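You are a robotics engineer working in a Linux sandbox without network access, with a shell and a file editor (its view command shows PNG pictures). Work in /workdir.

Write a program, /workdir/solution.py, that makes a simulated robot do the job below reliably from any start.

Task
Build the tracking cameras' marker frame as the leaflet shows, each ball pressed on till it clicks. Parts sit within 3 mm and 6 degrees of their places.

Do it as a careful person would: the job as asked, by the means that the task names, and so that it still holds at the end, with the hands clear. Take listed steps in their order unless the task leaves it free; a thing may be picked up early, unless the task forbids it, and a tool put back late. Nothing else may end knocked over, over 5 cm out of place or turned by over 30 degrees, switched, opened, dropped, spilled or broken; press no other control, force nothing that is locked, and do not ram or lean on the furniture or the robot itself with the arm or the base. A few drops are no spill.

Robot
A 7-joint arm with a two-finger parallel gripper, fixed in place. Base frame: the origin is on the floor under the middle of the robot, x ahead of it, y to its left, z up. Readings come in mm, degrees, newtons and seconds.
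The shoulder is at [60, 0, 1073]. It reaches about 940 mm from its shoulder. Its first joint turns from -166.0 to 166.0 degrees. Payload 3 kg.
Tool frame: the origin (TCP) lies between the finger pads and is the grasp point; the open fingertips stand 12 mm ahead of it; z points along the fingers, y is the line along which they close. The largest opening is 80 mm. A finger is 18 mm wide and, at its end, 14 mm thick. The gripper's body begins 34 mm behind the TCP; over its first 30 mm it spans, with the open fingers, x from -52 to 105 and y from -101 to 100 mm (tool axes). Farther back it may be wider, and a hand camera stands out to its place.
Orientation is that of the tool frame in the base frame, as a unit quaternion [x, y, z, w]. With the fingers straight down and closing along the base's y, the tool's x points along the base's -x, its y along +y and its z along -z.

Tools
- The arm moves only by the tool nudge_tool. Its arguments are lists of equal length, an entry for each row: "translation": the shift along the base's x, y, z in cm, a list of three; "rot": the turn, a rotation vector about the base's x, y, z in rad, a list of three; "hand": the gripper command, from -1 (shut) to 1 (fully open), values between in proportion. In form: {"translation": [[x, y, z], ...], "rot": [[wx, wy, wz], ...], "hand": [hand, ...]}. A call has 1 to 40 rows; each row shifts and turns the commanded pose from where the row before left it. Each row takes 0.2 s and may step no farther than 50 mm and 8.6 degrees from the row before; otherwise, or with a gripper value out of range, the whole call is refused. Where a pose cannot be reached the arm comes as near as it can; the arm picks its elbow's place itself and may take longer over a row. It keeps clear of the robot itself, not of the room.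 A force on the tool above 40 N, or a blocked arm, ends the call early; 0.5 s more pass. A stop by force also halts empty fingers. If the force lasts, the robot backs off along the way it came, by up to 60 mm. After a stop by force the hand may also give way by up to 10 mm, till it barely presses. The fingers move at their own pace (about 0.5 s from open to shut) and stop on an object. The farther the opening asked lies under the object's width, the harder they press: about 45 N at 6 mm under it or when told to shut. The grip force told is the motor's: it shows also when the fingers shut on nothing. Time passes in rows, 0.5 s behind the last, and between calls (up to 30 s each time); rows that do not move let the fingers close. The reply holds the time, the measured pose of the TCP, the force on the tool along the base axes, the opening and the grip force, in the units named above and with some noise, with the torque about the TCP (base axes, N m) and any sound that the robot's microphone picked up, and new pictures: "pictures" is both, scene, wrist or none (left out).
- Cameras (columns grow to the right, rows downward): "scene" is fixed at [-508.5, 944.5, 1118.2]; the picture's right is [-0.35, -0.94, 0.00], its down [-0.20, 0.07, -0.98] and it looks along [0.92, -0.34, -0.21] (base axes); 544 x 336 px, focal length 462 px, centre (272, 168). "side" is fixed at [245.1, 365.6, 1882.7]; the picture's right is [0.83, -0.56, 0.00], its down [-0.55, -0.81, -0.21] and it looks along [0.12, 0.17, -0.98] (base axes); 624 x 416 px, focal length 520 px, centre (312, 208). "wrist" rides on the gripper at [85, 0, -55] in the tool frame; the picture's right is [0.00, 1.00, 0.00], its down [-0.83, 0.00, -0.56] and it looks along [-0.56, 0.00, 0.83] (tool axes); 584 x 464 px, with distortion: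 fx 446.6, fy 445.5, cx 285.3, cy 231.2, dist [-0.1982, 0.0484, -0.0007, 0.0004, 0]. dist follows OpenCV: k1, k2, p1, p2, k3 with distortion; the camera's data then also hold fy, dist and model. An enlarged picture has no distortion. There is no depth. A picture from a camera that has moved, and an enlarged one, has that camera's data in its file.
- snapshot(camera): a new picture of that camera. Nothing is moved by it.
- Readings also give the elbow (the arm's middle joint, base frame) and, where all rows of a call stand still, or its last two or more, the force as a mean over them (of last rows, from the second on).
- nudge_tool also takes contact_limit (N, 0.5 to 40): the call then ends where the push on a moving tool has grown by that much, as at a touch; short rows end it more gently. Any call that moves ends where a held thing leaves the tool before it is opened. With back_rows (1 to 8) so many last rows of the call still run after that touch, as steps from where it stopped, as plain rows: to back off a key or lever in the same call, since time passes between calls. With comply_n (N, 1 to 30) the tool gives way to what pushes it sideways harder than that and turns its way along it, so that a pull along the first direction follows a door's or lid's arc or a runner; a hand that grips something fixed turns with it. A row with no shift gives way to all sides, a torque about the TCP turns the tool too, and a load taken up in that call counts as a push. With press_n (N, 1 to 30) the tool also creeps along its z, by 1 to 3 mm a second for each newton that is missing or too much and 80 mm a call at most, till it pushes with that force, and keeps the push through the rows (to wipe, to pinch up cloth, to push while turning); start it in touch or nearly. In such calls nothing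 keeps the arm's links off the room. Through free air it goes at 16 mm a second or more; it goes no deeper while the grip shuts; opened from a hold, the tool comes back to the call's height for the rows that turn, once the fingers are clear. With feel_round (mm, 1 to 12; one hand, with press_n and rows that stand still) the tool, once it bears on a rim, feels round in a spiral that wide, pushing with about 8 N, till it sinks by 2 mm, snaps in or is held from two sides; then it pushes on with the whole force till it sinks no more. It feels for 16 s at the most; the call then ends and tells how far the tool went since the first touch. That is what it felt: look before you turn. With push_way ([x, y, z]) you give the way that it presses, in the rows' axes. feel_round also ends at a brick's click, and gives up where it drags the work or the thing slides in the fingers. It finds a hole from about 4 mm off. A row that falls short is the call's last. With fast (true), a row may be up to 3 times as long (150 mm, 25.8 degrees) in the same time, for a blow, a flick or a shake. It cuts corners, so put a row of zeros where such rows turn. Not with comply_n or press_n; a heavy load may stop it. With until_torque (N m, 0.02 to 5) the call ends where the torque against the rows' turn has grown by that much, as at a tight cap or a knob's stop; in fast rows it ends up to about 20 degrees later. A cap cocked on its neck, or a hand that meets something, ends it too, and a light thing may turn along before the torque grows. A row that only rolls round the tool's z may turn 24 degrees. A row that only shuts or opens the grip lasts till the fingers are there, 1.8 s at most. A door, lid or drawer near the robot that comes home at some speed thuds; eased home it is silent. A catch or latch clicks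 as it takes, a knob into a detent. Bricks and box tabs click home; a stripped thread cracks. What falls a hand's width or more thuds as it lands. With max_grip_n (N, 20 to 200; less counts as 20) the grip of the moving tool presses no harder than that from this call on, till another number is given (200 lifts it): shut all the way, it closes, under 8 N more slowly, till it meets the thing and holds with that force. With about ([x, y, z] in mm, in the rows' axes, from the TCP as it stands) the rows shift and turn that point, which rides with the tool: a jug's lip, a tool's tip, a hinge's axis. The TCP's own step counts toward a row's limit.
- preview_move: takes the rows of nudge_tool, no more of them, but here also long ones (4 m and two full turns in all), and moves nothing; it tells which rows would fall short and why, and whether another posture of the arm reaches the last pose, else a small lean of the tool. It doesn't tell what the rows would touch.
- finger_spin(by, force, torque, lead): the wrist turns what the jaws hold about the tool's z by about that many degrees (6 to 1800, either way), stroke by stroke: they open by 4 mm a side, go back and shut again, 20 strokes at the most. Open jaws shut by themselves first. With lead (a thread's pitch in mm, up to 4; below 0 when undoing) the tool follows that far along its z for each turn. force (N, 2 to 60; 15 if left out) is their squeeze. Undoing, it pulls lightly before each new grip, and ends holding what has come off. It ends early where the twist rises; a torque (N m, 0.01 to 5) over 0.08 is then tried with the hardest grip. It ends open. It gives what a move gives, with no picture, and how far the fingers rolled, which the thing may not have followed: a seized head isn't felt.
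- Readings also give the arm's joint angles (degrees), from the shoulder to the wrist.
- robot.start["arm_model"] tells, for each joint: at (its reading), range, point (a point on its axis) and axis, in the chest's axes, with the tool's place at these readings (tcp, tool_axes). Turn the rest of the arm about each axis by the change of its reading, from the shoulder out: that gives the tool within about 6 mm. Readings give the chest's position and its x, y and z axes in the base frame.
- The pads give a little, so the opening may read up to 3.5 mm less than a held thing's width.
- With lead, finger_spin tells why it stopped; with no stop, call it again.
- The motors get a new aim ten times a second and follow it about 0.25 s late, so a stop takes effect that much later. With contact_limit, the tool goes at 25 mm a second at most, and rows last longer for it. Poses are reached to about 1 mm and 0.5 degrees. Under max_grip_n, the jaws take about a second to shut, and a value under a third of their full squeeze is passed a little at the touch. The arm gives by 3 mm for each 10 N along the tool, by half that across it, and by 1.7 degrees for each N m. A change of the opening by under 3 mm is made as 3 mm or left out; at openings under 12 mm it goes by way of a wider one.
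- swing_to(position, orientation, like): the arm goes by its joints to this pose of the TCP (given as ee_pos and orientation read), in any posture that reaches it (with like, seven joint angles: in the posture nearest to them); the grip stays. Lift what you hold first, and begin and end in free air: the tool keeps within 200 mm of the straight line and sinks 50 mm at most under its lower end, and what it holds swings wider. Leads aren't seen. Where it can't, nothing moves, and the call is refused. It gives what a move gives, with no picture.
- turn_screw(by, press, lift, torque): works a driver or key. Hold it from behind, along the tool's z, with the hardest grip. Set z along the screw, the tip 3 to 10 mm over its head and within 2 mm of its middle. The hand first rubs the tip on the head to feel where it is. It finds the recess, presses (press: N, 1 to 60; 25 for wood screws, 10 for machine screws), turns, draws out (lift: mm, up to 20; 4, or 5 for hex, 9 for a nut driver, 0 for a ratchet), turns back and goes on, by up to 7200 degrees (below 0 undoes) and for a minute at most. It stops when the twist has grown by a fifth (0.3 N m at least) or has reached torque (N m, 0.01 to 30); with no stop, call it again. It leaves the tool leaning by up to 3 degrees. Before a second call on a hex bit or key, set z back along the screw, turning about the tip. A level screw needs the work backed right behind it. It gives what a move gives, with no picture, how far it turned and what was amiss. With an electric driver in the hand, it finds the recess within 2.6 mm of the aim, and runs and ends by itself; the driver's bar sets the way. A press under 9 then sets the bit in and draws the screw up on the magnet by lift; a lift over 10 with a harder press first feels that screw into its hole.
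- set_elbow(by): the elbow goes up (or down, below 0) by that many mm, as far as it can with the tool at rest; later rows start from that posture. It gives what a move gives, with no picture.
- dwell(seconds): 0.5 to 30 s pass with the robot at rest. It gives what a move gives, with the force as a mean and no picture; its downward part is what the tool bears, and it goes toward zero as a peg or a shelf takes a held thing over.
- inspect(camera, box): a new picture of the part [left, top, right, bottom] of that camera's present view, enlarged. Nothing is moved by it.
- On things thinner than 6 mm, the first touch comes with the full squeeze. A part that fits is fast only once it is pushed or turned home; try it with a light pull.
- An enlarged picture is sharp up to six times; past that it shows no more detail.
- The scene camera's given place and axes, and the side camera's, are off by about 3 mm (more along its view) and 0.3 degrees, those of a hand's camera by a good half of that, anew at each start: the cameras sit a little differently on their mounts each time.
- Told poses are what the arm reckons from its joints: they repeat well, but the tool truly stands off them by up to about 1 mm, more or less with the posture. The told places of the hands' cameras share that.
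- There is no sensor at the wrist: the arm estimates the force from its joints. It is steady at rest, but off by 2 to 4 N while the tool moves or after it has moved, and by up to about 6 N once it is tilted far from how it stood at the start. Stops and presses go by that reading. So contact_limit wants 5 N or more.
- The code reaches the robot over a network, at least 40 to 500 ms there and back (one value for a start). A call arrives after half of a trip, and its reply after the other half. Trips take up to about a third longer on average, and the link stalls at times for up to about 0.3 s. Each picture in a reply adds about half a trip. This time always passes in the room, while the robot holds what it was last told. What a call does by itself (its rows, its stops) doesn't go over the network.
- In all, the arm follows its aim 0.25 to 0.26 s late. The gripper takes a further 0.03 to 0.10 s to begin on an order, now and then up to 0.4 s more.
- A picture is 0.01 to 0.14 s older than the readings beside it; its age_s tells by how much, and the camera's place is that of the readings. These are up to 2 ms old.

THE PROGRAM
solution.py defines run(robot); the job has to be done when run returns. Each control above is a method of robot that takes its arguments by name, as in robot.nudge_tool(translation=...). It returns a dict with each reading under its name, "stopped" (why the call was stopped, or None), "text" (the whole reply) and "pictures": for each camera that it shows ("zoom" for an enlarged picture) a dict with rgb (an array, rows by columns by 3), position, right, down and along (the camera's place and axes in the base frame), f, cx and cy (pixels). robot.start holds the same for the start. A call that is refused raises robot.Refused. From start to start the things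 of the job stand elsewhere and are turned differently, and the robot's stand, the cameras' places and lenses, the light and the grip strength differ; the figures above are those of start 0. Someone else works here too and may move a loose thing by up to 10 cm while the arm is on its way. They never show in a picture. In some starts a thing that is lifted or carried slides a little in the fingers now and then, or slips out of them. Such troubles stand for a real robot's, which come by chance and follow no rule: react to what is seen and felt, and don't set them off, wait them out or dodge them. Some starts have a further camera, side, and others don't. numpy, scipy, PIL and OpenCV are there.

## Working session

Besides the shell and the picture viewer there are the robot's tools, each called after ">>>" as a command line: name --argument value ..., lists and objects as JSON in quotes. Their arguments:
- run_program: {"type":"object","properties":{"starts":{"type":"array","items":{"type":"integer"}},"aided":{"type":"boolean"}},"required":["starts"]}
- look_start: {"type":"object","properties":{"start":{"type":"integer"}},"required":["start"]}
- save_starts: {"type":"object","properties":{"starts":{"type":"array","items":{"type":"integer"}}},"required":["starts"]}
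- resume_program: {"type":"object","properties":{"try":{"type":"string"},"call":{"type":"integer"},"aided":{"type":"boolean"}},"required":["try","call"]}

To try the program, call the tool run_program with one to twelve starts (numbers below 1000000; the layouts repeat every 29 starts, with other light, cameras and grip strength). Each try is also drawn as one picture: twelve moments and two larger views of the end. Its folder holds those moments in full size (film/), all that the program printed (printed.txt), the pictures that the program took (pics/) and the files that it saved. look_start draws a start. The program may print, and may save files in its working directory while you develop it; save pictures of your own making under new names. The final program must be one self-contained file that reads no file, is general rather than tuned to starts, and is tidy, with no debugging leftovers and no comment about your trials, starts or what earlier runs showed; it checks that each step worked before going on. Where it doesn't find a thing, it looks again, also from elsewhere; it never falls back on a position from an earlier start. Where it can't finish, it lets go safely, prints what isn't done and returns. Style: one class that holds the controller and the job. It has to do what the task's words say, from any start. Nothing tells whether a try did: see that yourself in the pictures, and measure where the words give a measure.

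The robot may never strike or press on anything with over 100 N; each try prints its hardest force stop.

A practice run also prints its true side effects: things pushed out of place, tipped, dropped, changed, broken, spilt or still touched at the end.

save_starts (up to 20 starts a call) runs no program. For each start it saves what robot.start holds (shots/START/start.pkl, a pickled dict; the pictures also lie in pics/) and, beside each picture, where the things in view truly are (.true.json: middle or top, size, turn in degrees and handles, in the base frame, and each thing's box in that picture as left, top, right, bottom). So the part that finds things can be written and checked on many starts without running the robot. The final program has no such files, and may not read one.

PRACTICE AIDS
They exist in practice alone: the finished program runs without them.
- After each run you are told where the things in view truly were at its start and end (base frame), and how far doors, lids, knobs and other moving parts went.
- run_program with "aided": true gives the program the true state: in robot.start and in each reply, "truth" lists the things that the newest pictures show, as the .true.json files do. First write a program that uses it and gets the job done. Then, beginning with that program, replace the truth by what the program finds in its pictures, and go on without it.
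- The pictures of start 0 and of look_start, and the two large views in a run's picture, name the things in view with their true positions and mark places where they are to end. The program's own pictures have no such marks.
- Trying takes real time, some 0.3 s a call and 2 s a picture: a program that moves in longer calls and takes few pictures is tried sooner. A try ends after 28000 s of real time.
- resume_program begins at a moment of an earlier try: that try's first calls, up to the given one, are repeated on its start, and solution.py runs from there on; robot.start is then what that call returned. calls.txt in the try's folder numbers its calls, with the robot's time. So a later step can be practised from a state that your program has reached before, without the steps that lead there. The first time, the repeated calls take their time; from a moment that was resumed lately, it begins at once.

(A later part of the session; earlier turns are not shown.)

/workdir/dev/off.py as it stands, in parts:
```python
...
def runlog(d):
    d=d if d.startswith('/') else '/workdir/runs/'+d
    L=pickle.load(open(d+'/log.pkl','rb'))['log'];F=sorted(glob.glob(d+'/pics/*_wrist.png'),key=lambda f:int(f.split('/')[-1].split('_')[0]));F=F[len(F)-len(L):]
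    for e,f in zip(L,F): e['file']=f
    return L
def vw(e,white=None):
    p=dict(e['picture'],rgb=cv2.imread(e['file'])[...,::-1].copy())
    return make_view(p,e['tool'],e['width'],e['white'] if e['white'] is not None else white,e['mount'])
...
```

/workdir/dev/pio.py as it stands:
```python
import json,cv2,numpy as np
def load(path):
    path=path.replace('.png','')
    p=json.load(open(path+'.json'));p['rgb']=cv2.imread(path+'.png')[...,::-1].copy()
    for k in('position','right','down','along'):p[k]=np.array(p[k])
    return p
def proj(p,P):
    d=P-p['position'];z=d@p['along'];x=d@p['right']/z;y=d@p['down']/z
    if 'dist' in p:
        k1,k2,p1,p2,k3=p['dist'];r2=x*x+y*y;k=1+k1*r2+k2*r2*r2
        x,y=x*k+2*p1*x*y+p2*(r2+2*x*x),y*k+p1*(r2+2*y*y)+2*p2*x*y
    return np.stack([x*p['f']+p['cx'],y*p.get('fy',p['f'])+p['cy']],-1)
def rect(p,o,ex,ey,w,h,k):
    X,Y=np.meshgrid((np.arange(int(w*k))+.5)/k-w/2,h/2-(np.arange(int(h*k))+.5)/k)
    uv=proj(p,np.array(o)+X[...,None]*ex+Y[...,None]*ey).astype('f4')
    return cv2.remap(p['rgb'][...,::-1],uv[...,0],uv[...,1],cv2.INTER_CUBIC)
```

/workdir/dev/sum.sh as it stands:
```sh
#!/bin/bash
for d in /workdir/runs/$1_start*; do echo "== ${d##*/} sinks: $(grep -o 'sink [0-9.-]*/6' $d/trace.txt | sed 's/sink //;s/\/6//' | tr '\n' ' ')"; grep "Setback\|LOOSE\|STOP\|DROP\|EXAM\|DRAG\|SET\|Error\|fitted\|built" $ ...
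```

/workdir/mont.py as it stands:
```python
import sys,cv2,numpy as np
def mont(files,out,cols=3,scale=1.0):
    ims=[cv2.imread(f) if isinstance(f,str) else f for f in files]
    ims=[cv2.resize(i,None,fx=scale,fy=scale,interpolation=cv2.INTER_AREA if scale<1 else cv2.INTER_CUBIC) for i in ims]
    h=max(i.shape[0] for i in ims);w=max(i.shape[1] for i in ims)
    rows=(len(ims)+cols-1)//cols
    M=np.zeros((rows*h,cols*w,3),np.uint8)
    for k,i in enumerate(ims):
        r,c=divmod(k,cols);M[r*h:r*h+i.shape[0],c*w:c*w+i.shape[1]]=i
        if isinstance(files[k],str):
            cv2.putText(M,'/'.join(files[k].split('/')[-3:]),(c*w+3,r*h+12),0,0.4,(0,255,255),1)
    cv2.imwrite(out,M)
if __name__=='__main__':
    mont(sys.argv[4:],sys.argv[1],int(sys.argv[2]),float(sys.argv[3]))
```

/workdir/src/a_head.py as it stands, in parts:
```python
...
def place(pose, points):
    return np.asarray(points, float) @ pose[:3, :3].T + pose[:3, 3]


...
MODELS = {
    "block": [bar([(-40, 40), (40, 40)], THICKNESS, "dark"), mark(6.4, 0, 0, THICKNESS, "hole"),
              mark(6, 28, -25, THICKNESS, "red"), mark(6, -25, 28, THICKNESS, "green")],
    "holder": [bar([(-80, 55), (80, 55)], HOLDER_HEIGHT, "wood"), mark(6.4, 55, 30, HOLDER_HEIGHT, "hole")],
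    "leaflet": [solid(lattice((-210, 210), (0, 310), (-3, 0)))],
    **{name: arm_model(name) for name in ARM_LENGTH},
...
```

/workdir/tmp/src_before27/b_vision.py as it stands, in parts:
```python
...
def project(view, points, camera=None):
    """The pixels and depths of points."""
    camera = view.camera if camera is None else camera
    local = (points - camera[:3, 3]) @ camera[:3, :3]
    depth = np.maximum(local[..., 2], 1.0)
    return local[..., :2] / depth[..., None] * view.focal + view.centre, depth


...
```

>>> run_program --starts '[70,71,72,74,77,78,79,81,84,85,86]'

```text
start 70: the program ran to its end; ended at 663 s after 459 calls; force stops 1, the hardest at 40 N; side effects: none; picture: runs/028_start70/film.png
truly, at the start (base frame, mm): corner block middle [500.0, 427.0, 784.0], turned -162.0 degrees; red arm middle [356.0, 614.0, 784.0], turned -128.0 degrees; green arm middle [253.0, 754.0, 784.0], turned 91.0 degrees; green post middle [713.0, 438.0, 823.0], turned -64.0 degrees; blue post middle [737.0, 389.0, 838.0], turned -64.0 degrees; red post middle [479.0, 608.0, 805.0], turned -117.0 degrees; marker ball middle [708.0, 313.0, 811.0], turned -64.0 degrees; marker ball middle [683.0, 362.0, 811.0], turned -64.0 degrees; marker ball middle [659.0, 411.0, 811.0], turned -64.0 degrees
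truly, at the end (base frame, mm): corner block middle [453.0, 451.0, 784.0], turned -51.0 degrees; red arm middle [521.0, 369.0, 784.0], turned -50.0 degrees; green arm middle [521.0, 506.0, 784.0], turned 39.0 degrees; green post middle [559.0, 536.0, 821.0], turned -96.0 degrees; blue post middle [453.0, 451.0, 836.0], turned -66.0 degrees; red post middle [565.0, 316.0, 809.0], turned -122.0 degrees; marker ball middle [559.0, 536.0, 874.0], turned -66.0 degrees; marker ball middle [453.0, 451.0, 904.0], turned -65.0 degrees; marker ball middle [565.0, 316.0, 849.0], turned -65.0 degrees; marker holder middle [710.0, 375.0, 788.0], turned -64.0 degrees
Setback: the fingers did not get down to the block.
The frame is built.
cpu 110

start 71: the program ran to its end; ended at 861 s after 582 calls; force stops 0; side effects: none; picture: runs/028_start71/film.png
truly, at the start (base frame, mm): corner block middle [501.0, 402.0, 784.0], turned 86.0 degrees; red arm middle [236.0, 609.0, 784.0], turned -58.0 degrees; green arm middle [407.0, 574.0, 784.0], turned -11.0 degrees; green post middle [633.0, 387.0, 823.0], turned -46.0 degrees; blue post middle [671.0, 347.0, 838.0], turned -46.0 degrees; red post middle [616.0, 188.0, 805.0], turned 66.0 degrees; marker ball middle [666.0, 266.0, 811.0], turned -46.0 degrees; marker ball middle [627.0, 306.0, 811.0], turned -46.0 degrees; marker ball middle [589.0, 345.0, 811.0], turned -46.0 degrees; marker holder middle [649.0, 326.0, 788.0], turned -46.0 degrees
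truly, at the end (base frame, mm): corner block middle [445.0, 402.0, 784.0], turned 48.0 degrees; red arm middle [517.0, 482.0, 784.0], turned 48.0 degrees; green arm middle [381.0, 461.0, 784.0], turned 138.0 degrees; green post middle [345.0, 494.0, 821.0], turned -37.0 degrees; blue post middle [445.0, 402.0, 836.0], turned -42.0 degrees; red post middle [563.0, 533.0, 809.0], turned 68.0 degrees; marker ball middle [345.0, 494.0, 874.0], turned 162.0 degrees; marker ball middle [445.0, 402.0, 904.0], turned -42.0 degrees; marker ball middle [563.0, 533.0, 849.0], turned -43.0 degrees; charging plug middle [595.0, 647.0, 778.0], turned 141.0 degrees; marker holder middle [649.0, 326.0, 788.0], turned -46.0 degrees; leaflet middle [418.0, 829.0, 907.0], turned -41.0 degrees; black charging lead middle [828.0, 675.0, 777.0]
Setback: the second ball cannot be seen between the fingers.
Setback: the second ball cannot be seen between the fingers.
The frame is built.
cpu 114

start 72: the program ran to its end; ended at 730 s after 474 calls; force stops 0; side effects: none; picture: runs/028_start72/film.png
truly, at the start (base frame, mm): corner block middle [366.0, 633.0, 784.0], turned -70.0 degrees; red arm middle [111.0, 780.0, 784.0], turned -30.0 degrees; green arm middle [390.0, 771.0, 784.0], turned -42.0 degrees; green post middle [482.0, 492.0, 823.0], turned -27.0 degrees; blue post middle [531.0, 467.0, 838.0], turned -27.0 degrees; red post middle [620.0, 514.0, 805.0], turned -129.0 degrees; marker ball middle [552.0, 388.0, 811.0], turned -27.0 degrees; marker ball middle [503.0, 413.0, 811.0], turned -27.0 degrees; marker ball middle [454.0, 438.0, 811.0], turned -27.0 degrees; marker holder middle [517.0, 440.0, 788.0], turned -27.0 degrees
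truly, at the end (base frame, mm): corner block middle [278.0, 608.0, 784.0], turned -39.0 degrees; red arm middle [362.0, 541.0, 784.0], turned -39.0 degrees; green arm middle [332.0, 676.0, 784.0], turned 52.0 degrees; green post middle [362.0, 714.0, 821.0], turned -23.0 degrees; blue post middle [278.0, 608.0, 836.0], turned -24.0 degrees; red post middle [415.0, 497.0, 809.0], turned -122.0 degrees; marker ball middle [415.0, 497.0, 849.0], turned -39.0 degrees; marker ball middle [278.0, 608.0, 904.0], turned -24.0 degrees; marker ball middle [362.0, 714.0, 874.0], turned -23.0 degrees; marker holder middle [517.0, 440.0, 788.0], turned -27.0 degrees; charging plug middle [524.0, 789.0, 778.0], turned 141.0 degrees
The frame is built.
cpu 139

start 74: the program ran to its end; ended at 581 s after 465 calls; force stops 0; side effects: none; picture: runs/028_start74/film.png
truly, at the start (base frame, mm): corner block middle [413.0, 653.0, 784.0], turned 134.0 degrees; red arm middle [50.0, 430.0, 784.0], turned 7.0 degrees; green arm middle [99.0, 627.0, 784.0], turned -1.0 degrees; green post middle [484.0, 492.0, 823.0], turned 7.0 degrees; blue post middle [539.0, 498.0, 838.0], turned 7.0 degrees; red post middle [615.0, 624.0, 805.0], turned -107.0 degrees; marker ball middle [601.0, 445.0, 811.0], turned 7.0 degrees; marker ball middle [546.0, 439.0, 811.0], turned 7.0 degrees; marker ball middle [491.0, 432.0, 811.0], turned 7.0 degrees; leaflet middle [25.0, 800.0, 907.0], turned 7.0 degrees; charging plug middle [313.0, 728.0, 778.0], turned -174.0 degrees
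truly, at the end (base frame, mm): corner block middle [374.0, 594.0, 784.0], turned 166.0 degrees; red arm middle [270.0, 620.0, 784.0], turned 166.0 degrees; green arm middle [352.0, 510.0, 784.0], turned -104.0 degrees; green post middle [340.0, 462.0, 821.0], turned 15.0 degrees; blue post middle [374.0, 594.0, 836.0], turned 0.0 degrees; red post middle [203.0, 637.0, 809.0], turned -106.0 degrees; marker ball middle [203.0, 637.0, 849.0], turned 0.0 degrees; marker ball middle [340.0, 462.0, 874.0], turned 1.0 degrees; marker ball middle [374.0, 594.0, 904.0], turned 1.0 degrees; charging plug middle [313.0, 728.0, 778.0], turned -174.0 degrees; leaflet middle [25.0, 800.0, 907.0], turned 7.0 degrees; marker holder middle [542.0, 469.0, 788.0], turned 7.0 degrees; black charging lead middle [458.0, 912.0, 777.0]
The frame is built.
cpu 66

start 77: the program ran to its end; ended at 696 s after 520 calls; force stops 0; side effects: none; picture: runs/028_start77/film.png
truly, at the start (base frame, mm): corner block middle [247.0, 740.0, 784.0], turned 79.0 degrees; red arm middle [419.0, 541.0, 784.0], turned 36.0 degrees; green arm middle [350.0, 631.0, 784.0], turned 25.0 degrees; green post middle [600.0, 409.0, 823.0], turned -22.0 degrees; blue post middle [651.0, 389.0, 838.0], turned -22.0 degrees; red post middle [606.0, 614.0, 805.0], turned 110.0 degrees; marker ball middle [680.0, 313.0, 811.0], turned -22.0 degrees; marker ball middle [629.0, 333.0, 811.0], turned -22.0 degrees; marker ball middle [578.0, 354.0, 811.0], turned -22.0 degrees; marker holder middle [640.0, 361.0, 788.0], turned -22.0 degrees
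truly, at the end (base frame, mm): corner block middle [276.0, 732.0, 784.0], turned 171.0 degrees; red arm middle [170.0, 747.0, 784.0], turned 172.0 degrees; green arm middle [263.0, 645.0, 784.0], turned -98.0 degrees; green post middle [256.0, 596.0, 821.0], turned -24.0 degrees; blue post middle [276.0, 732.0, 836.0], turned -24.0 degrees; red post middle [102.0, 756.0, 809.0], turned 41.0 degrees; marker ball middle [256.0, 596.0, 874.0], turned -23.0 degrees; marker ball middle [102.0, 756.0, 849.0], turned -8.0 degrees; marker ball middle [276.0, 732.0, 904.0], turned -9.0 degrees; leaflet middle [456.0, 875.0, 907.0], turned -54.0 degrees
Setback: the block is not where it was.
The frame is built.
cpu 77

start 78: the program ran to its end; ended at 707 s after 494 calls; force stops 0; side effects: none; picture: runs/028_start78/film.png
truly, at the start (base frame, mm): corner block middle [343.0, 591.0, 784.0], turned 52.0 degrees; red arm middle [104.0, 724.0, 784.0], turned 104.0 degrees; green arm middle [276.0, 777.0, 784.0], turned 126.0 degrees; green post middle [583.0, 475.0, 823.0], turned -22.0 degrees; blue post middle [634.0, 454.0, 838.0], turned -22.0 degrees; red post middle [455.0, 624.0, 805.0], turned 180.0 degrees; marker ball middle [663.0, 378.0, 811.0], turned -22.0 degrees; marker ball middle [612.0, 399.0, 811.0], turned -22.0 degrees; marker ball middle [561.0, 419.0, 811.0], turned -22.0 degrees
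truly, at the end (base frame, mm): corner block middle [365.0, 607.0, 784.0], turned 151.0 degrees; red arm middle [271.0, 659.0, 784.0], turned 151.0 degrees; green arm middle [324.0, 530.0, 784.0], turned -118.0 degrees; green post middle [301.0, 487.0, 821.0], turned -28.0 degrees; blue post middle [365.0, 607.0, 836.0], turned -29.0 degrees; red post middle [211.0, 693.0, 809.0], turned -179.0 degrees; marker ball middle [211.0, 693.0, 849.0], turned -44.0 degrees; marker ball middle [365.0, 607.0, 904.0], turned -44.0 degrees; marker ball middle [301.0, 487.0, 874.0], turned -13.0 degrees; leaflet middle [331.0, 947.0, 907.0], turned -45.0 degrees; charging plug middle [524.0, 718.0, 778.0], turned 141.0 degrees
The frame is built.
cpu 137

start 79: the program ran to its end; ended at 662 s after 493 calls; force stops 0; side effects: none; picture: runs/028_start79/film.png
truly, at the start (base frame, mm): corner block middle [377.0, 353.0, 784.0], turned -103.0 degrees; red arm middle [91.0, 702.0, 784.0], turned 96.0 degrees; green arm middle [288.0, 569.0, 784.0], turned -163.0 degrees; green post middle [624.0, 367.0, 823.0], turned -53.0 degrees; blue post middle [657.0, 323.0, 838.0], turned -53.0 degrees; red post middle [465.0, 405.0, 805.0], turned 30.0 degrees; marker ball middle [642.0, 243.0, 811.0], turned -53.0 degrees; marker ball middle [609.0, 287.0, 811.0], turned -53.0 degrees; marker ball middle [576.0, 331.0, 811.0], turned -53.0 degrees
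truly, at the end (base frame, mm): corner block middle [358.0, 456.0, 784.0], turned 12.0 degrees; red arm middle [463.0, 479.0, 784.0], turned 12.0 degrees; green arm middle [340.0, 541.0, 784.0], turned 103.0 degrees; green post middle [329.0, 589.0, 821.0], turned -47.0 degrees; blue post middle [359.0, 456.0, 836.0], turned -47.0 degrees; red post middle [530.0, 494.0, 809.0], turned 27.0 degrees; marker ball middle [329.0, 589.0, 874.0], turned -62.0 degrees; marker ball middle [530.0, 494.0, 849.0], turned -47.0 degrees; marker ball middle [359.0, 456.0, 904.0], turned -63.0 degrees; charging plug middle [524.0, 648.0, 778.0], turned 141.0 degrees; marker holder middle [633.0, 305.0, 788.0], turned -53.0 degrees; black charging lead middle [757.0, 675.0, 777.0]; leaflet middle [354.0, 860.0, 907.0], turned -56.0 degrees
Setback: the block is not where it was.
The frame is built.
cpu 119

start 81: the program ran to its end; ended at 844 s after 608 calls; force stops 0; side effects: none; picture: runs/028_start81/film.png
truly, at the start (base frame, mm): corner block middle [606.0, 431.0, 784.0], turned 98.0 degrees; red arm middle [251.0, 639.0, 784.0], turned 112.0 degrees; green arm middle [324.0, 700.0, 784.0], turned -29.0 degrees; green post middle [755.0, 351.0, 823.0], turned -43.0 degrees; blue post middle [795.0, 314.0, 838.0], turned -43.0 degrees; red post middle [635.0, 247.0, 805.0], turned 73.0 degrees; marker ball middle [794.0, 232.0, 811.0], turned -43.0 degrees; marker ball middle [754.0, 270.0, 811.0], turned -43.0 degrees; marker ball middle [714.0, 308.0, 811.0], turned -43.0 degrees
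truly, at the end (base frame, mm): corner block middle [604.0, 450.0, 784.0], turned 124.0 degrees; red arm middle [545.0, 539.0, 784.0], turned 124.0 degrees; green arm middle [532.0, 402.0, 784.0], turned -146.0 degrees; green post middle [492.0, 374.0, 821.0], turned -56.0 degrees; blue post middle [604.0, 450.0, 836.0], turned -41.0 degrees; red post middle [506.0, 596.0, 809.0], turned 62.0 degrees; marker ball middle [506.0, 596.0, 849.0], turned -67.0 degrees; marker ball middle [492.0, 374.0, 874.0], turned -41.0 degrees; marker ball middle [604.0, 450.0, 904.0], turned -40.0 degrees; charging plug middle [665.0, 648.0, 778.0], turned 141.0 degrees; leaflet middle [505.0, 862.0, 907.0], turned -36.0 degrees
Setback: the third ball has left the fingers.
Setback: the third ball has left the fingers.
Setback: the third ball cannot be made out.
Setback: the third ball has left the fingers.
The frame is built.
cpu 163

start 84: the program ran to its end; ended at 571 s after 446 calls; force stops 0; side effects: none; picture: runs/028_start84/film.png
truly, at the start (base frame, mm): corner block middle [509.0, 589.0, 784.0], turned 11.0 degrees; red arm middle [291.0, 589.0, 784.0], turned -33.0 degrees; green arm middle [351.0, 754.0, 784.0], turned -27.0 degrees; green post middle [698.0, 425.0, 823.0], turned -20.0 degrees; blue post middle [749.0, 406.0, 838.0], turned -20.0 degrees; red post middle [536.0, 423.0, 805.0], turned 155.0 degrees; marker ball middle [781.0, 331.0, 811.0], turned -20.0 degrees; marker ball middle [729.0, 350.0, 811.0], turned -20.0 degrees; marker ball middle [677.0, 368.0, 811.0], turned -20.0 degrees; marker holder middle [739.0, 378.0, 788.0], turned -20.0 degrees
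truly, at the end (base frame, mm): corner block middle [412.0, 490.0, 784.0], turned -4.0 degrees; red arm middle [518.0, 483.0, 784.0], turned -3.0 degrees; green arm middle [417.0, 577.0, 784.0], turned 86.0 degrees; green post middle [420.0, 626.0, 821.0], turned -34.0 degrees; blue post middle [411.0, 491.0, 836.0], turned -34.0 degrees; red post middle [587.0, 480.0, 809.0], turned 153.0 degrees; marker ball middle [587.0, 480.0, 849.0], turned -108.0 degrees; marker ball middle [420.0, 626.0, 874.0], turned -19.0 degrees; marker ball middle [411.0, 491.0, 904.0], turned -4.0 degrees; marker holder middle [739.0, 378.0, 788.0], turned -20.0 degrees; charging plug middle [630.0, 683.0, 778.0], turned 141.0 degrees; black charging lead middle [863.0, 710.0, 777.0]
The frame is built.
cpu 83

start 85: the program ran to its end; ended at 720 s after 432 calls; force stops 0; side effects: none; picture: runs/028_start85/film.png
truly, at the start (base frame, mm): corner block middle [450.0, 555.0, 784.0], turned -62.0 degrees; red arm middle [200.0, 765.0, 784.0], turned 9.0 degrees; green arm middle [370.0, 683.0, 784.0], turned 17.0 degrees; green post middle [583.0, 458.0, 823.0], turned -72.0 degrees; blue post middle [599.0, 405.0, 838.0], turned -72.0 degrees; red post middle [722.0, 340.0, 805.0], turned 50.0 degrees; marker ball middle [559.0, 335.0, 811.0], turned -72.0 degrees; marker ball middle [542.0, 387.0, 811.0], turned -72.0 degrees; marker ball middle [526.0, 440.0, 811.0], turned -72.0 degrees; marker holder middle [571.0, 396.0, 788.0], turned -72.0 degrees
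truly, at the end (base frame, mm): corner block middle [390.0, 538.0, 784.0], turned -5.0 degrees; red arm middle [497.0, 529.0, 784.0], turned -5.0 degrees; green arm middle [396.0, 625.0, 784.0], turned 86.0 degrees; green post middle [400.0, 674.0, 821.0], turned -75.0 degrees; blue post middle [390.0, 537.0, 836.0], turned -80.0 degrees; red post middle [566.0, 523.0, 809.0], turned 46.0 degrees; marker ball middle [390.0, 537.0, 904.0], turned -80.0 degrees; marker ball middle [400.0, 674.0, 874.0], turned -19.0 degrees; marker ball middle [566.0, 523.0, 849.0], turned -95.0 degrees; marker holder middle [571.0, 396.0, 788.0], turned -72.0 degrees; charging plug middle [595.0, 718.0, 778.0], turned 141.0 degrees; black charging lead middle [828.0, 745.0, 777.0]
Setback: the red arm is not where it was.
The frame is built.
cpu 104

start 86: the program ran to its end; ended at 655 s after 453 calls; force stops 0; side effects: none; picture: runs/028_start86/film.png
truly, at the start (base frame, mm): corner block middle [295.0, 480.0, 784.0], turned -34.0 degrees; red arm middle [131.0, 715.0, 784.0], turned -178.0 degrees; green arm middle [290.0, 641.0, 784.0], turned 143.0 degrees; green post middle [562.0, 316.0, 823.0], turned -60.0 degrees; blue post middle [589.0, 268.0, 838.0], turned -60.0 degrees; red post middle [485.0, 513.0, 805.0], turned -112.0 degrees; marker ball middle [564.0, 190.0, 811.0], turned -60.0 degrees; marker ball middle [537.0, 238.0, 811.0], turned -60.0 degrees; marker ball middle [510.0, 286.0, 811.0], turned -60.0 degrees; marker holder middle [563.0, 253.0, 788.0], turned -60.0 degrees; charging plug middle [524.0, 647.0, 778.0], turned 141.0 degrees
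truly, at the end (base frame, mm): corner block middle [295.0, 480.0, 784.0], turned -34.0 degrees; red arm middle [383.0, 420.0, 784.0], turned -33.0 degrees; green arm middle [343.0, 551.0, 784.0], turned 56.0 degrees; green post middle [370.0, 592.0, 821.0], turned -64.0 degrees; blue post middle [295.0, 479.0, 836.0], turned -63.0 degrees; red post middle [441.0, 383.0, 809.0], turned -115.0 degrees; marker ball middle [370.0, 592.0, 874.0], turned -108.0 degrees; marker ball middle [441.0, 383.0, 849.0], turned -49.0 degrees; marker ball middle [295.0, 479.0, 904.0], turned -49.0 degrees; marker holder middle [563.0, 253.0, 788.0], turned -60.0 degrees; charging plug middle [524.0, 647.0, 778.0], turned 141.0 degrees
The frame is built.
cpu 119
```

```bash
cd /workdir; dev/sum.sh 028 190 22; for s in 70 77 79; do echo "--- $s"; grep -B5 -A2 "Setback" runs/028_start$s/trace.txt | cut -c1-230; done
```

```text
== 028_start70 sinks: 6.2 7.0 6.2 6.8 6.7 6.3 6.1 6.5 
[116 p23]    STOP stopped in row 10: the force on the tool passed its limit at 40 N (the readings are from after the stop); the commanded pose is now the measured one None [-0.5, 1.7, -1.4] 
Setback: the fingers did not get down to the block.
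The frame is built.
== 028_start71 sinks: 6.0 6.0 6.3 6.9 6.3 6.4 1.6 6.6 6.3 6.4 6.3 
[552 p64]    grip second ball d [0.78 3.24 3.44] [ 9.57 -3.67 -0.  ] tcp [ 0.13 -0.49 15.84] LOOSE
[578 p67]    grip second ball d [-4.43 -0.76 -6.72] [ 0.3  14.54  0.79] tcp [-1.19  0.4  22.99] LOOSE
[615 p68]    grip second ball d [ 0.08  3.91 -1.96] [11.5  -2.52 -3.24] tcp [-0.11  1.51 25.18] LOOSE
Setback: the second ball cannot be seen between the fingers.
Setback: the second ball cannot be seen between the fingers.
[738 p81] EXAM second ball [245.75 578.22 790.53] yaw -0 tilt 0 cpu 4 TRUE ((0, 0, 0),)
The frame is built.
== 028_start72 sinks: 6.1 6.0 6.2 6.2 7.0 6.2 6.3 6.1 
[139 p25] DRAG green arm
The frame is built.
== 028_start74 sinks: 6.3 6.4 3.1 6.0 6.1 6.2 6.6 6.8 5.9 
[150 p28] SET [ 38.08 628.24 775.23] False
The frame is built.
== 028_start77 sinks: 6.8 3.1 3.1 7.6 6.7 7.1 2.9 6.3 6.1 6.9 2.4 2.2 6.2 
Setback: the block is not where it was.
[209 p38]    grip red arm d [-1.16  0.78  7.03] [ 0.01  8.92 -0.11] tcp [53.4  -0.71 17.58] LOOSE
[271 p44]    grip green arm d [-1.29  0.84 -2.26] [-0.04  4.37 -0.14] tcp [54.67 -0.66 22.08] LOOSE
[576 p77]    grip second ball d [-0.04 -2.04  2.05] [-5.    0.16  0.  ] tcp [-0.7   0.84 16.68] LOOSE
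The frame is built.
== 028_start78 sinks: 3.1 6.9 3.1 6.0 6.2 6.3 6.1 6.6 5.8 6.2 
[139 p25] SET [495.99 564.26 774.76] False
[184 p28] DRAG green arm
The frame is built.
== 028_start79 sinks: 7.1 2.5 6.2 6.4 6.1 6.6 6.7 6.2 6.9 
[146 p25] SET [564.92 447.19 774.99] False
Setback: the block is not where it was.
The frame is built.
== 028_start81 sinks: 6.9 7.3 7.3 6.0 6.0 4.8 6.6 2.5 6.9 
[160 p28]    grip red arm d [-0.33  0.49  2.18] [-0.02  2.73 -0.01] tcp [54.2   0.25 16.65] LOOSE
[389 p58]    grip first ball d [ 0.62 -2.77  1.16] [-9.2  -2.34 -0.  ] tcp [ 0.46  0.41 16.76] LOOSE
[436 p64]    grip second ball d [-0.09 -1.26  1.27] [-2.67 -0.51  0.02] tcp [ 0.54 -0.36 17.77] LOOSE
[482 p69] DROP third ball at [615.15 274.85 800.61] from (array([795., 234., 816.]), 475.0) ['stopped in row 16: the held thing left the tool; the commanded pose is now the measured one'] ['
Setback: the third ball has left the fingers.
[524 p80] EXAM third ball [590.85 349.01 786.26] yaw -56 tilt 79 cpu 5 TRUE ((0, 0, 0),)
[556 p82] DROP third ball at [597.63 334.29 834.22] from (array([593., 346., 791.]), 545.6) ['stopped in row 35: the held thing left the tool; the commanded pose is now the measured one'] ['
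Setback: the third ball has left the fingers.
Setback: the third ball cannot be made out.
[644 p104] EXAM third ball [543.82 363.38 786.26] yaw 71 tilt 79 cpu 5 TRUE ((0, 0, 0),)
[669 p106] DROP third ball at [589.39 257.77 812.68] from (array([547., 362., 791.]), 662.7) [] ['carry', 'travel', 'swing', 'swing_leg']
Setback: the third ball has left the fingers.
[709 p117] EXAM third ball [580.36 246.44 786.26] yaw 77 tilt 79 cpu 5 TRUE ((0, 0, 0),)
[768 p120] SET [793.5  215.11 796.37] False
The frame is built.
== 028_start84 sinks: 6.6 6.6 6.0 6.3 7.1 6.2 6.5 6.6 
[131 p25] DRAG green arm
The frame is built.
== 028_start85 sinks: 6.6 6.1 7.1 6.8 6.4 6.1 7.1 6.0 
Setback: the red arm is not where it was.
[236 p38] EXAM red arm [287.83 725.19 784.05] yaw 2 tilt 0 cpu 5 TRUE ((0, 0, 0),)
[439 p59]    grip green post d [  0.22   0.47 -17.82] [ 0.12 -0.26  0.  ] tcp [ 0.01  0.13 76.55] LOOSE
The frame is built.
== 028_start86 sinks: 6.5 6.0 6.1 6.1 6.9 6.0 7.3 6.4 
[83 p22] DRAG green arm
[149 p31] DRAG green arm
The frame is built.
--- 70
[82 p22] SURVEY cpu 3.3 table 775.3 ll373,858,0 hh711,379,0 bb499,428,0 ra405,680,0 ga251,695,0 bp738,393,6 gp713,440,6 rp478,612,0 fb682,364,22 sb707,316,22 tb658,412,22
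[82 p22] SITE () () cost 6.1 cpu 20.2 grip [25.46 25.46 15.  ] tilt 0 [499.2  427.84] -161 -> [419.2  467.84] -41
[82 p22] TAKE ('block',) () cost 6.1 cpu 0.0 grip [25.46 25.46 15.  ] tilt 0 [499.2  427.84] -161 -> [419.2  467.84] -41
[112 p23]    loc block 1 d [-2.13  0.85  0.  ] 0.09 sup 0.94 z 0.00
[116 p23]    STOP stopped in row 10: the force on the tool passed its limit at 40 N (the readings are from after the stop); the commanded pose is now the measured one None [-0.5, 1.7, -1.4] [-1.23  0.06 16.43] []
Setback: the fingers did not get down to the block.
[136 p31] SURVEY cpu 5.4 table 775.3 ll372,858,0 hh711,379,0 bb533,387,0 ra405,681,0 ga250,694,0 bp738,393,6 gp714,441,6 rp478,612,0 fb682,364,22 sb708,316,22 tb659,414,22
[136 p31] SITE () () cost 5.8 cpu 19.2 grip [25.46 25.46 15.  ] tilt 0 [532.73 386.95] -161 -> [452.73 446.95] -56
--- 77
[66 p14] CALIB table 775.11 sup 0.94 mount [ 0.57  0.99 -1.53] [-0.13  0.01  0.  ]
[84 p22] SURVEY cpu 3.5 table 775.1 ll371,818,0 hh640,361,0 bb249,740,0 ra353,493,0 ga293,605,0 bp652,387,6 gp601,408,6 rp606,614,0 fb578,353,22 sb680,312,22 tb629,332,22
[84 p22] SITE () () cost 10.1 cpu 13.9 grip [25.46 25.46 15.  ] tilt 0 [248.81 739.88] 78 -> [308.81 719.88] 168
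[84 p22] TAKE ('block',) () cost 10.1 cpu 0.0 grip [25.46 25.46 15.  ] tilt 0 [248.81 739.88] 78 -> [308.81 719.88] 168
[110 p23]    loc block 1 d [-0.72  2.23  0.  ] 0.09 sup 0.93 z 0.00
Setback: the block is not where it was.
[136 p32] SURVEY cpu 5.9 table 775.1 ll373,819,0 hh640,361,0 bb234,653,0 ra351,493,0 ga292,605,0 bp651,389,6 gp602,408,6 rp608,613,0 fb578,353,22 sb680,312,22 tb629,332,22
[136 p32] SITE () () cost 9.3 cpu 16.1 grip [25.46 25.46 15.  ] tilt 0 [233.75 653.28] 84 -> [273.75 733.28] 174
--- 79
[135 p25]    grip red post d [-0.  0.  0.] [-0.  0. -0.] tcp [-0.31  0.56 34.31] 
[142 p25]    sink 6.3/12.0 lag 2.1 F [-1.7, -1.7, 4.6] drift [-0.1 -0.1]
[146 p25] SET [564.92 447.19 774.99] False
[146 p25] SITE () () cost 5.8 cpu 25.6 grip [25.46 25.46 15.  ] tilt 0 [377.01 351.72] -103 -> [337.01 431.72] 17
[146 p25] TAKE ('block',) () cost 5.8 cpu 0.0 grip [25.46 25.46 15.  ] tilt 0 [377.01 351.72] -103 -> [337.01 431.72] 17
Setback: the block is not where it was.
[197 p34] SURVEY cpu 6.5 table 775.0 ll269,810,0 hh633,305,0 bb418,318,0 ra100,620,0 ga348,587,-0 bp657,323,6 gp625,367,6 rp566,449,0 fb578,330,22 sb641,244,22 tb608,287,22
[197 p34] SITE () () cost 6.0 cpu 22.9 grip [25.46 25.46 15.  ] tilt 0 [417.86 318.27] -106 -> [357.86 458.27] 14
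```

```bash
cd /workdir; grep -n -A26 "TAKE ('second ball'" runs/028_start71/trace.txt | head -40 | cut -c1-200; grep -n -A45 "TAKE ('third ball'" runs/028_start81/trace.txt | grep -v SURVEY | head -60 | cut -c1-220; cd dev; cat z.py; python z.py 028_start71 63 64 65 66 67 68 69 70
```

```text
100:[527 p61] TAKE ('second ball',) () cost 0.6 cpu 0.0 grip [ 0.   0.  18.5] tilt 10 [665.98 266.78] -31 -> [344.72 494.03] -42
101-[530 p62]    loc second ball 1 d [-0.35 -0.65  0.  ] 0.00 sup 1.00 z 22.00
102-[534 p63]    loc second ball 1 d [0.11 0.07 0.  ] 0.00 sup 1.00 z 22.00
103-[537 p63]    width 22.6 F [0.0, 0.0, 0.7] q [  26   38   -2  105  -14   32 -112]
104-[551 p63]    rows True 31 z 98/158 dq [-8.  0.  8. -0. -3.  0.  2.]
105-[552 p64]    grip second ball d [0.78 3.24 3.44] [ 9.57 -3.67 -0.  ] tcp [ 0.13 -0.49 15.84] LOOSE
106-[552 p64]    loc green post 1 d [-0.28  0.62  0.  ] -0.00 sup 0.90 z 4.00
107-[555 p65]    grip second ball d [-0.01  0.1   0.  ] [ 0.4 -0.   0. ] tcp [ 0.14 -0.49 15.84] 
108-[555 p65]    loc green post 1 d [ 0.07 -0.18  0.  ] -0.00 sup 1.00 z 4.00
109-[557 p66]    grip second ball d [-0.04  0.03  0.  ] [ 0.24 -0.    0.  ] tcp [ 0.18 -0.45 15.84] 
110-[557 p66]    loc green post 1 d [ 0.28 -0.05  0.  ] -0.00 sup 1.00 z 4.00
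111-[576 p66]    sink 1.6/6.0 lag 2.4 F [-1.0, -0.4, 4.7] drift [0. 1.] from [0.26 0.17 0.01] [ 0.09 -0.16 -0.26]
112-[578 p67]    grip second ball d [-4.43 -0.76 -6.72] [ 0.3  14.54  0.79] tcp [-1.19  0.4  22.99] LOOSE
113-[578 p67]    loc green post 1 d [ 0.38 -0.48  0.  ] -0.00 sup 1.00 z 4.00
114-[600 p67]    sink 6.6/6.0 lag 0.2 F [-0.8, -1.2, 1.5] drift [0.3 0.3] from [ 0.58 -0.17 -0.23] [ 0.41 14.38  0.55]
115-[612 p67]    home False over -2.7 [-0.3, -5.0, 32.0] None
116-[615 p68]    grip second ball d [ 0.08  3.91 -1.96] [11.5  -2.52 -3.24] tcp [-0.11  1.51 25.18] LOOSE
117-[615 p68]    loc green post 1 d [-0.11 -0.04  0.  ] 0.00 sup 1.00 z 4.00
118-[624 p68]    sink 6.3/6.0 lag -0.2 F [-0.5, 0.5, 2.0] drift [0.1 0.3] from [0.02 0.18 0.35] [11.73 12.37 -4.17]
119-[640 p68]    home False over -5.6 [0.7, -2.8, 23.0] None
120-Setback: the second ball cannot be seen between the fingers.
121-[648 p69] PARK ('second ball',) (0,) cost 0.4 cpu 0.7 grip [ 0.   0.  18.5] tilt 10 [345.22 493.91] 163 -> [245.22 573.91] 162
122-[657 p69]    rows True 17 z 92/137 dq [-7.  0.  8.  1. -5. -3.  3.]
123-Setback: the second ball cannot be seen between the fingers.
124-[677 p70]    sink 31.1/250.0 lag 2.9 F [-3.1, -0.8, 8.8] drift [ 0.54 -0.2 ]
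125-[704 p78] SURVEY cpu 14.2 table 775.1 ll349,759,0 hh648,327,0 bb444,403,0 tb588,346,22 sb248,580,0
126-[738 p81] EXAM second ball [245.75 578.22 790.53] yaw -0 tilt 0 cpu 4 TRUE ((0, 0, 0),)
127:[738 p81] TAKE ('second ball',) () cost 0.2 cpu 0.0 grip [ 0.   0.  18.5] tilt 10 [245.75 578.22] -45 -> [342.87 494.87] -42
128-[747 p82]    loc second ball 1 d [-0.4   0.06  0.  ] -0.00 sup 0.76 z 0.00
129-[752 p83]    loc second ball 1 d [0.03 0.1  0.  ] -0.00 sup 0.95 z 0.00
130-[755 p83]    width 23.2 F [-0.2, 0.1, 1.5] q [ 72  37   2 109 -16  40 -49]
131-[763 p83]    rows True 15 z 26/146 dq [-1. -0.  1.  0. -1. -0.  0.]
132-[764 p84]    grip second ball d [-0.05  0.68 -0.  ] [0.67 0.   0.  ] tcp [-0.3   0.04 18.55] 
133-[764 p84]    loc green post 1 d [-1.49 -1.15  0.  ] 0.00 sup 0.92 z 4.00
134-[766 p85]    grip second ball d [-0.02  0.06 -0.  ] [ 0.11  0.01 -0.  ] tcp [-0.28  0.01 18.55] 
135-[766 p85]    loc green post 1 d [-0.18 -0.02  0.  ] 0.00 sup 0.97 z 4.00
136-[768 p86]    grip second ball d [-0.01  0.02 -0.  ] [0.07 0.   0.  ] tcp [-0.27  0.02 18.55] 
137-[768 p86]    loc green post 1 d [ 0.41 -0.15  0.  ] 0.00 sup 1.00 z 4.00
138-[787 p86]    sink 6.4/6.0 lag 0.5 F [-0.5, -0.9, 1.8] drift [ 0.  -0.1] from [-0.16  0.12  0.1 ] [-0.1  -0.38  0.06]
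139-[794 p86]    home True over -0.1 [-0.8, -1.8, 15.6] snap
114:[464 p67] TAKE ('third ball',) () cost 0.8 cpu 0.0 grip [ 0.   0.  18.5] tilt 10 [793.94 234.18] -58 -> [506.63 596.37] -56
115-[469 p68]    loc third ball 1 d [ 1.82 -0.01  0.  ] -0.00 sup 1.00 z 22.00
116-[473 p69]    loc third ball 1 d [-0.34 -0.11  0.  ] -0.00 sup 0.94 z 22.00
117-[475 p69]    width 22.8 F [-0.6, -1.2, 6.4] q [ 20  58   0  66 -12  54 -96]
118-[482 p69] DROP third ball at [615.15 274.85 800.61] from (array([795., 234., 816.]), 475.0) ['stopped in row 16: the held thing left the tool; the commanded pose is now the measured one'] ['follow_corners', '<genexpr
119-Setback: the third ball has left the fingers.
121-[524 p80] EXAM third ball [590.85 349.01 786.26] yaw -56 tilt 79 cpu 5 TRUE ((0, 0, 0),)
122-[524 p80] PARK ('third ball',) () cost 0.8 cpu 1.5 grip [-4.45  0.   19.36] tilt 52 [582.35 361.6 ] -56 -> [582.35 321.6 ] 79
123-[524 p80] PARK ('third ball',) (79.0,) cost 0.2 cpu 2.8 grip [-4.45  0.   19.36] tilt -69 [582.35 361.6 ] -56 -> [593.84 334.19] -56
124:[524 p80] TAKE ('third ball',) () cost 0.8 cpu 0.0 grip [-4.45  0.   19.36] tilt 52 [582.35 361.6 ] -56 -> [582.35 321.6 ] 79
125-[540 p81]    loc third ball 1 d [0.07 0.4  0.37] 0.06 sup 0.72 z 8.94
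126-[544 p82]    loc third ball 1 d [-0.06 -1.17 -0.33] 0.59 sup 0.96 z 8.94
127-[546 p82]    width 23.1 F [0.3, -2.1, 2.1] q [  27   41    1  102   38   47 -125]
128-[556 p82] DROP third ball at [597.63 334.29 834.22] from (array([593., 346., 791.]), 545.6) ['stopped in row 35: the held thing left the tool; the commanded pose is now the measured one'] ['follow_corners', '<genexpr
129-Setback: the third ball has left the fingers.
131-Setback: the third ball cannot be made out.
133-[644 p104] EXAM third ball [543.82 363.38 786.26] yaw 71 tilt 79 cpu 5 TRUE ((0, 0, 0),)
134-[644 p104] PARK ('third ball',) () cost inf cpu 1.5 grip [-4.45  0.   19.36] tilt 52 [538.83 349.03] 71 -> [558.83 309.03] 71
135-[644 p104] PARK ('third ball',) (79.0,) cost 3.5 cpu 2.7 grip [-5.06 -3.83 16.21] tilt 41 [538.83 349.03] 71 -> [589.24 257.25] 51
136:[644 p104] TAKE ('third ball',) () cost 3.5 cpu 0.0 grip [-5.06 -3.83 16.21] tilt 41 [538.83 349.03] 71 -> [589.24 257.25] 51
137-[656 p105]    loc third ball 1 d [-0.02  0.01 -0.09] 0.30 sup 0.91 z 8.94
138-[660 p106]    loc third ball 1 d [-0.08 -0.62 -0.43] 0.10 sup 0.90 z 8.94
139-[663 p106]    width 29.4 F [0.4, -0.6, 2.9] q [ 34  35   2 113  17  32  78]
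140-[668 p106]    rows True 10 z 38/62 dq [ 4.  0. -4. -0.  4.  0. -3.]
141-[669 p106] DROP third ball at [589.39 257.77 812.68] from (array([547., 362., 791.]), 662.7) [] ['carry', 'travel', 'swing', 'swing_leg']
142-Setback: the third ball has left the fingers.
144-[709 p117] EXAM third ball [580.36 246.44 786.26] yaw 77 tilt 79 cpu 5 TRUE ((0, 0, 0),)
145-[709 p117] PARK ('third ball',) () cost 2.5 cpu 1.4 grip [-4.45  0.   19.36] tilt 58 [576.92 231.65] 77 -> [793.5  215.11] 92
146-[709 p117] PARK ('third ball',) (79.0,) cost 0.8 cpu 2.5 grip [-4.45  0.   19.36] tilt -69 [576.92 231.65] 77 -> [663.8 198.1] 117
147:[709 p117] TAKE ('third ball',) () cost 2.5 cpu 0.0 grip [-4.45  0.   19.36] tilt 58 [576.92 231.65] 77 -> [793.5  215.11] 92
148-[731 p118]    loc third ball 1 d [ 0.16 -0.11  0.85] 0.05 sup 0.32 z 8.94
149-[735 p119]    loc third ball 1 d [-0.2   2.4  -1.01] -1.48 sup 0.94 z 8.94
150-[737 p119]    width 22.8 F [0.2, 0.0, 1.9] q [ -16   54   52  104  -60   72 -192]
151-[756 p119]    rows True 37 z 52/64 dq [-16.   3.  24.   1. -21. -10.   6.]
152-[757 p120]    grip third ball d [-0.56 -0.05  0.  ] [ 0.04 -0.   -0.  ] tcp [-3.68 -0.65 19.06] 
153-[764 p120]    sink 6.9/12.0 lag 2.0 F [-1.6, -0.4, 7.6] drift [-0.2  0.3]
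154-[768 p120] SET [793.5  215.11 796.37] False
155:[768 p120] TAKE ('third ball',) () cost 0.8 cpu 0.0 grip [ 0.   0.  18.5] tilt 10 [793.5  215.11] -58 -> [505.49 598.2 ] -56
156-[774 p121]    loc third ball 1 d [-0.62  3.58  0.  ] 0.00 sup 1.00 z 22.00
157-[778 p122]    loc third ball 1 d [-0.11 -0.21  0.  ] 0.00 sup 1.00 z 22.00
158-[779 p122]    width 22.8 F [2.0, -0.1, 2.7] q [ 17  58   1  68 -13  53 -96]
159-[795 p122]    rows True 37 z 59/134 dq [-6.  0.  9.  0. -7.  1.  3.]
160-[796 p123]    grip third ball d [-0.52  0.06  0.  ] [0.02 0.   0.  ] tcp [ 0.68 -0.24 18.63] 
161-[796 p123]    loc red post 1 d [-2.33  0.11  0.  ] -0.00 sup 1.00 z 4.00
162-[798 p124]    grip third ball d [-0.    0.01  0.  ] [ 0.01  0.   -0.  ] tcp [ 0.68 -0.25 18.63] 
163-[798 p124]    loc red post 1 d [-0.09  0.18  0.  ] -0.00 sup 0.96 z 4.00
164-[799 p125]    grip third ball d [-0.   -0.01  0.  ] [0.02 0.   0.  ] tcp [ 0.68 -0.24 18.63] 
165-[799 p125]    loc red post 1 d [0.18 0.06 0.  ] -0.00 sup 1.00 z 4.00
166-[813 p125]    sink 2.5/6.0 lag 2.4 F [1.7, -1.4, 8.4] drift [ 1.1 -0.6] from [-0.2  -0.35 -0.1 ] [-0.03 -0.28  0.03]
167-[815 p126]    grip third ball d [-0.02  0.    0.  ] [0.02 0.   0.  ] tcp [ 0.7  -0.23 18.63] 
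168-[815 p126]    loc red post 1 d [ 0.34 -0.16  0.  ] -0.00 sup 1.00 z 4.00
169-[831 p126]    sink 6.9/6.0 lag 0.3 F [0.0, -1.1, 3.7] drift [0.1 0.1] from [ 0.07 -0.6  -0.1 ] [-0.01 -0.28  0.03]
170-[838 p126]    home True over -0.7 [-0.2, -3.2, 18.2] snap
171-[842 p127]    loc third ball 1 d [ 0.33 -0.38  0.  ] -0.00 sup 0.82 z 60.00
172-The frame is built.
173-cpu 163
from off import *
L=runlog(sys.argv[1]);ims=[]
for a in sys.argv[2:]:
    i=int(a);e=L[i-1];v=vw(e);n=e['held'] or e['notes'][0][1]
    P=e['tool']@e['grip'] if e['held'] else e['notes'][0][2]
    im=np.clip(v.image[...,::-1]*200,0,255).astype('u1');im=cv2.resize(im,None,fx=2,fy=2,interpolation=cv2.INTER_CUBIC)
    for pc in MODELS[n]:
        px=project(v,place(P,pc.points))[0];h=cv2.convexHull((((px+.5)*2-.5)*8).astype('i4'));cv2.polylines(im,[h],True,(255,255,0),1,cv2.LINE_AA,3)
    im=im[500:1028,480:830].copy();cv2.putText(im,str(i),(10,30),0,1,(255,0,255),2);ims.append(im)
mont(ims,'/workdir/tmp/a.png',4,1)
```

View /workdir/tmp/a.png

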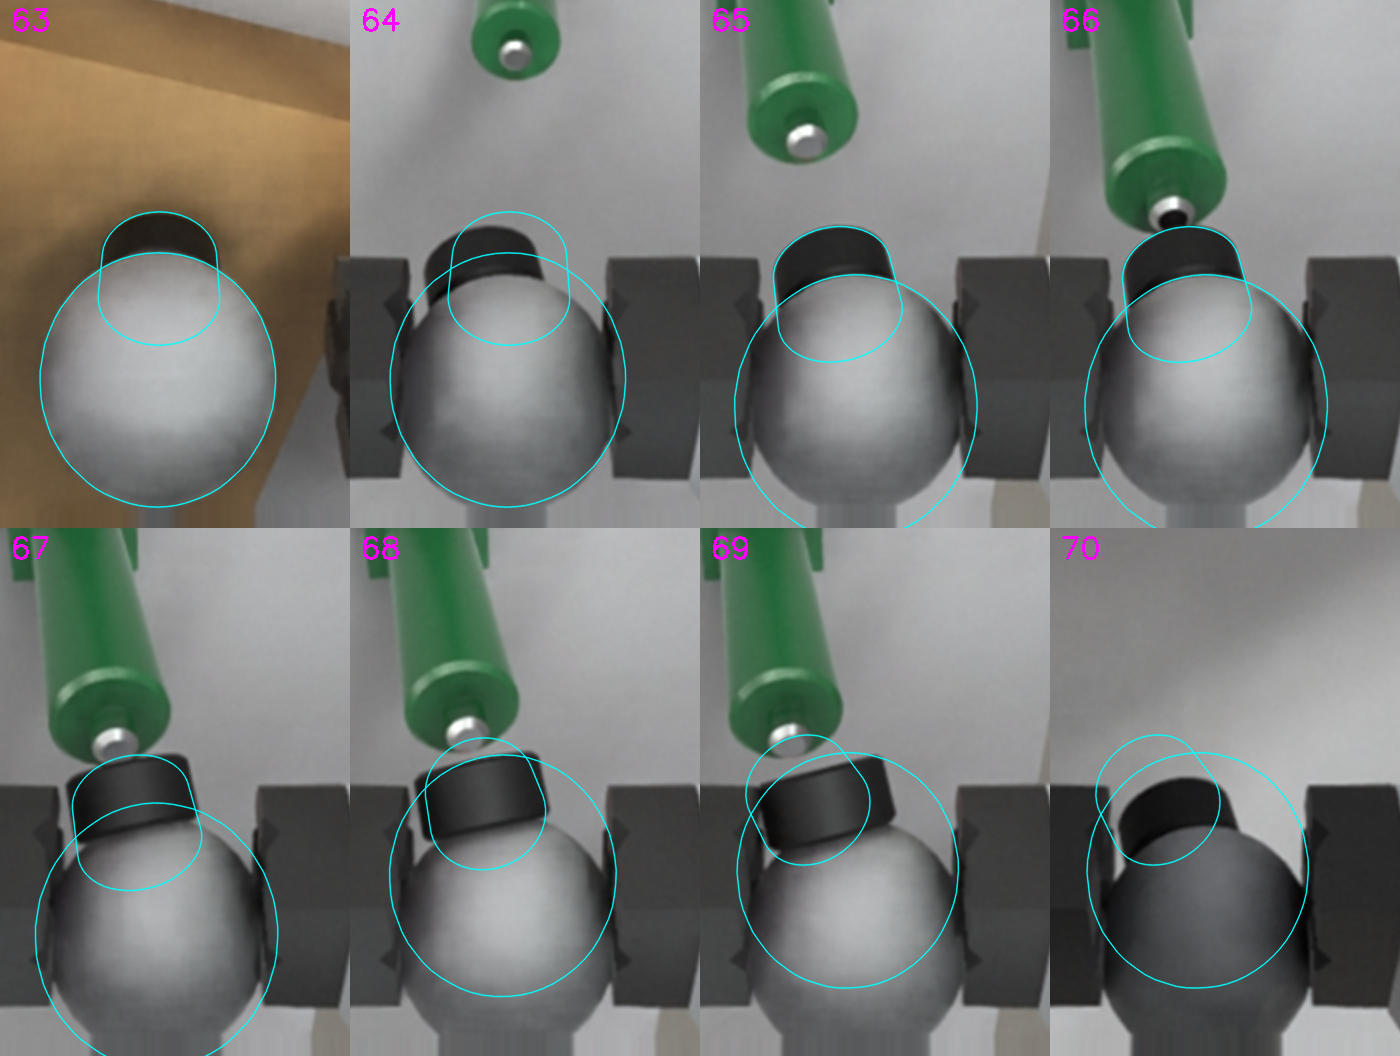

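```bash
cd /workdir/dev; cat > z2.py <<'E'
from off import *
ims=[];C={}
for a in sys.argv[1:]:
    r,i=a.split(':');L=C.setdefault(r,runlog(r));e=L[int(i)-1];v=vw(e);n=e['held'] or e['notes'][0][1]
    P=[x[2] for x in e['notes'] if x[1]==n][0]
    im=np.clip(v.image[...,::-1]*200,0,255).astype('u1');im=cv2.resize(im,None,fx=2,fy=2,interpolation=cv2.INTER_CUBIC)
    im[cv2.resize(v.valid,None,fx=2,fy=2)<.5,0]//=2
    for pc in MODELS[n]:
        px=project(v,place(P,pc.points))[0];h=cv2.convexHull((((px+.5)*2-.5)*8).astype('i4'));cv2.polylines(im,[h],True,(255,255,0),1,cv2.LINE_AA,3)
    im=im[650:1028,480:830].copy();cv2.putText(im,a[-10:],(10,30),0,.8,(255,0,255),2);ims.append(im)
mont(ims,'/workdir/tmp/a.png',4,1)
E
python z2.py 028_start71:84 028_start71:64 028_start81:57 028_start81:58 028_start81:63 028_start81:64 028_start77:76 028_start77:77 027_start63:71 027_start63:72 027_start63:77 027_start63:78; grep -h "grip .* ball d" ../runs/02[678]_*/trace.txt | awk -F'[][]' '{print $4, "|", $6}' | awk '{ if ($1*$1+$2*$2>0.1) print }' | head -80 | column -c 200
```

```text
bash: column: command not found
```

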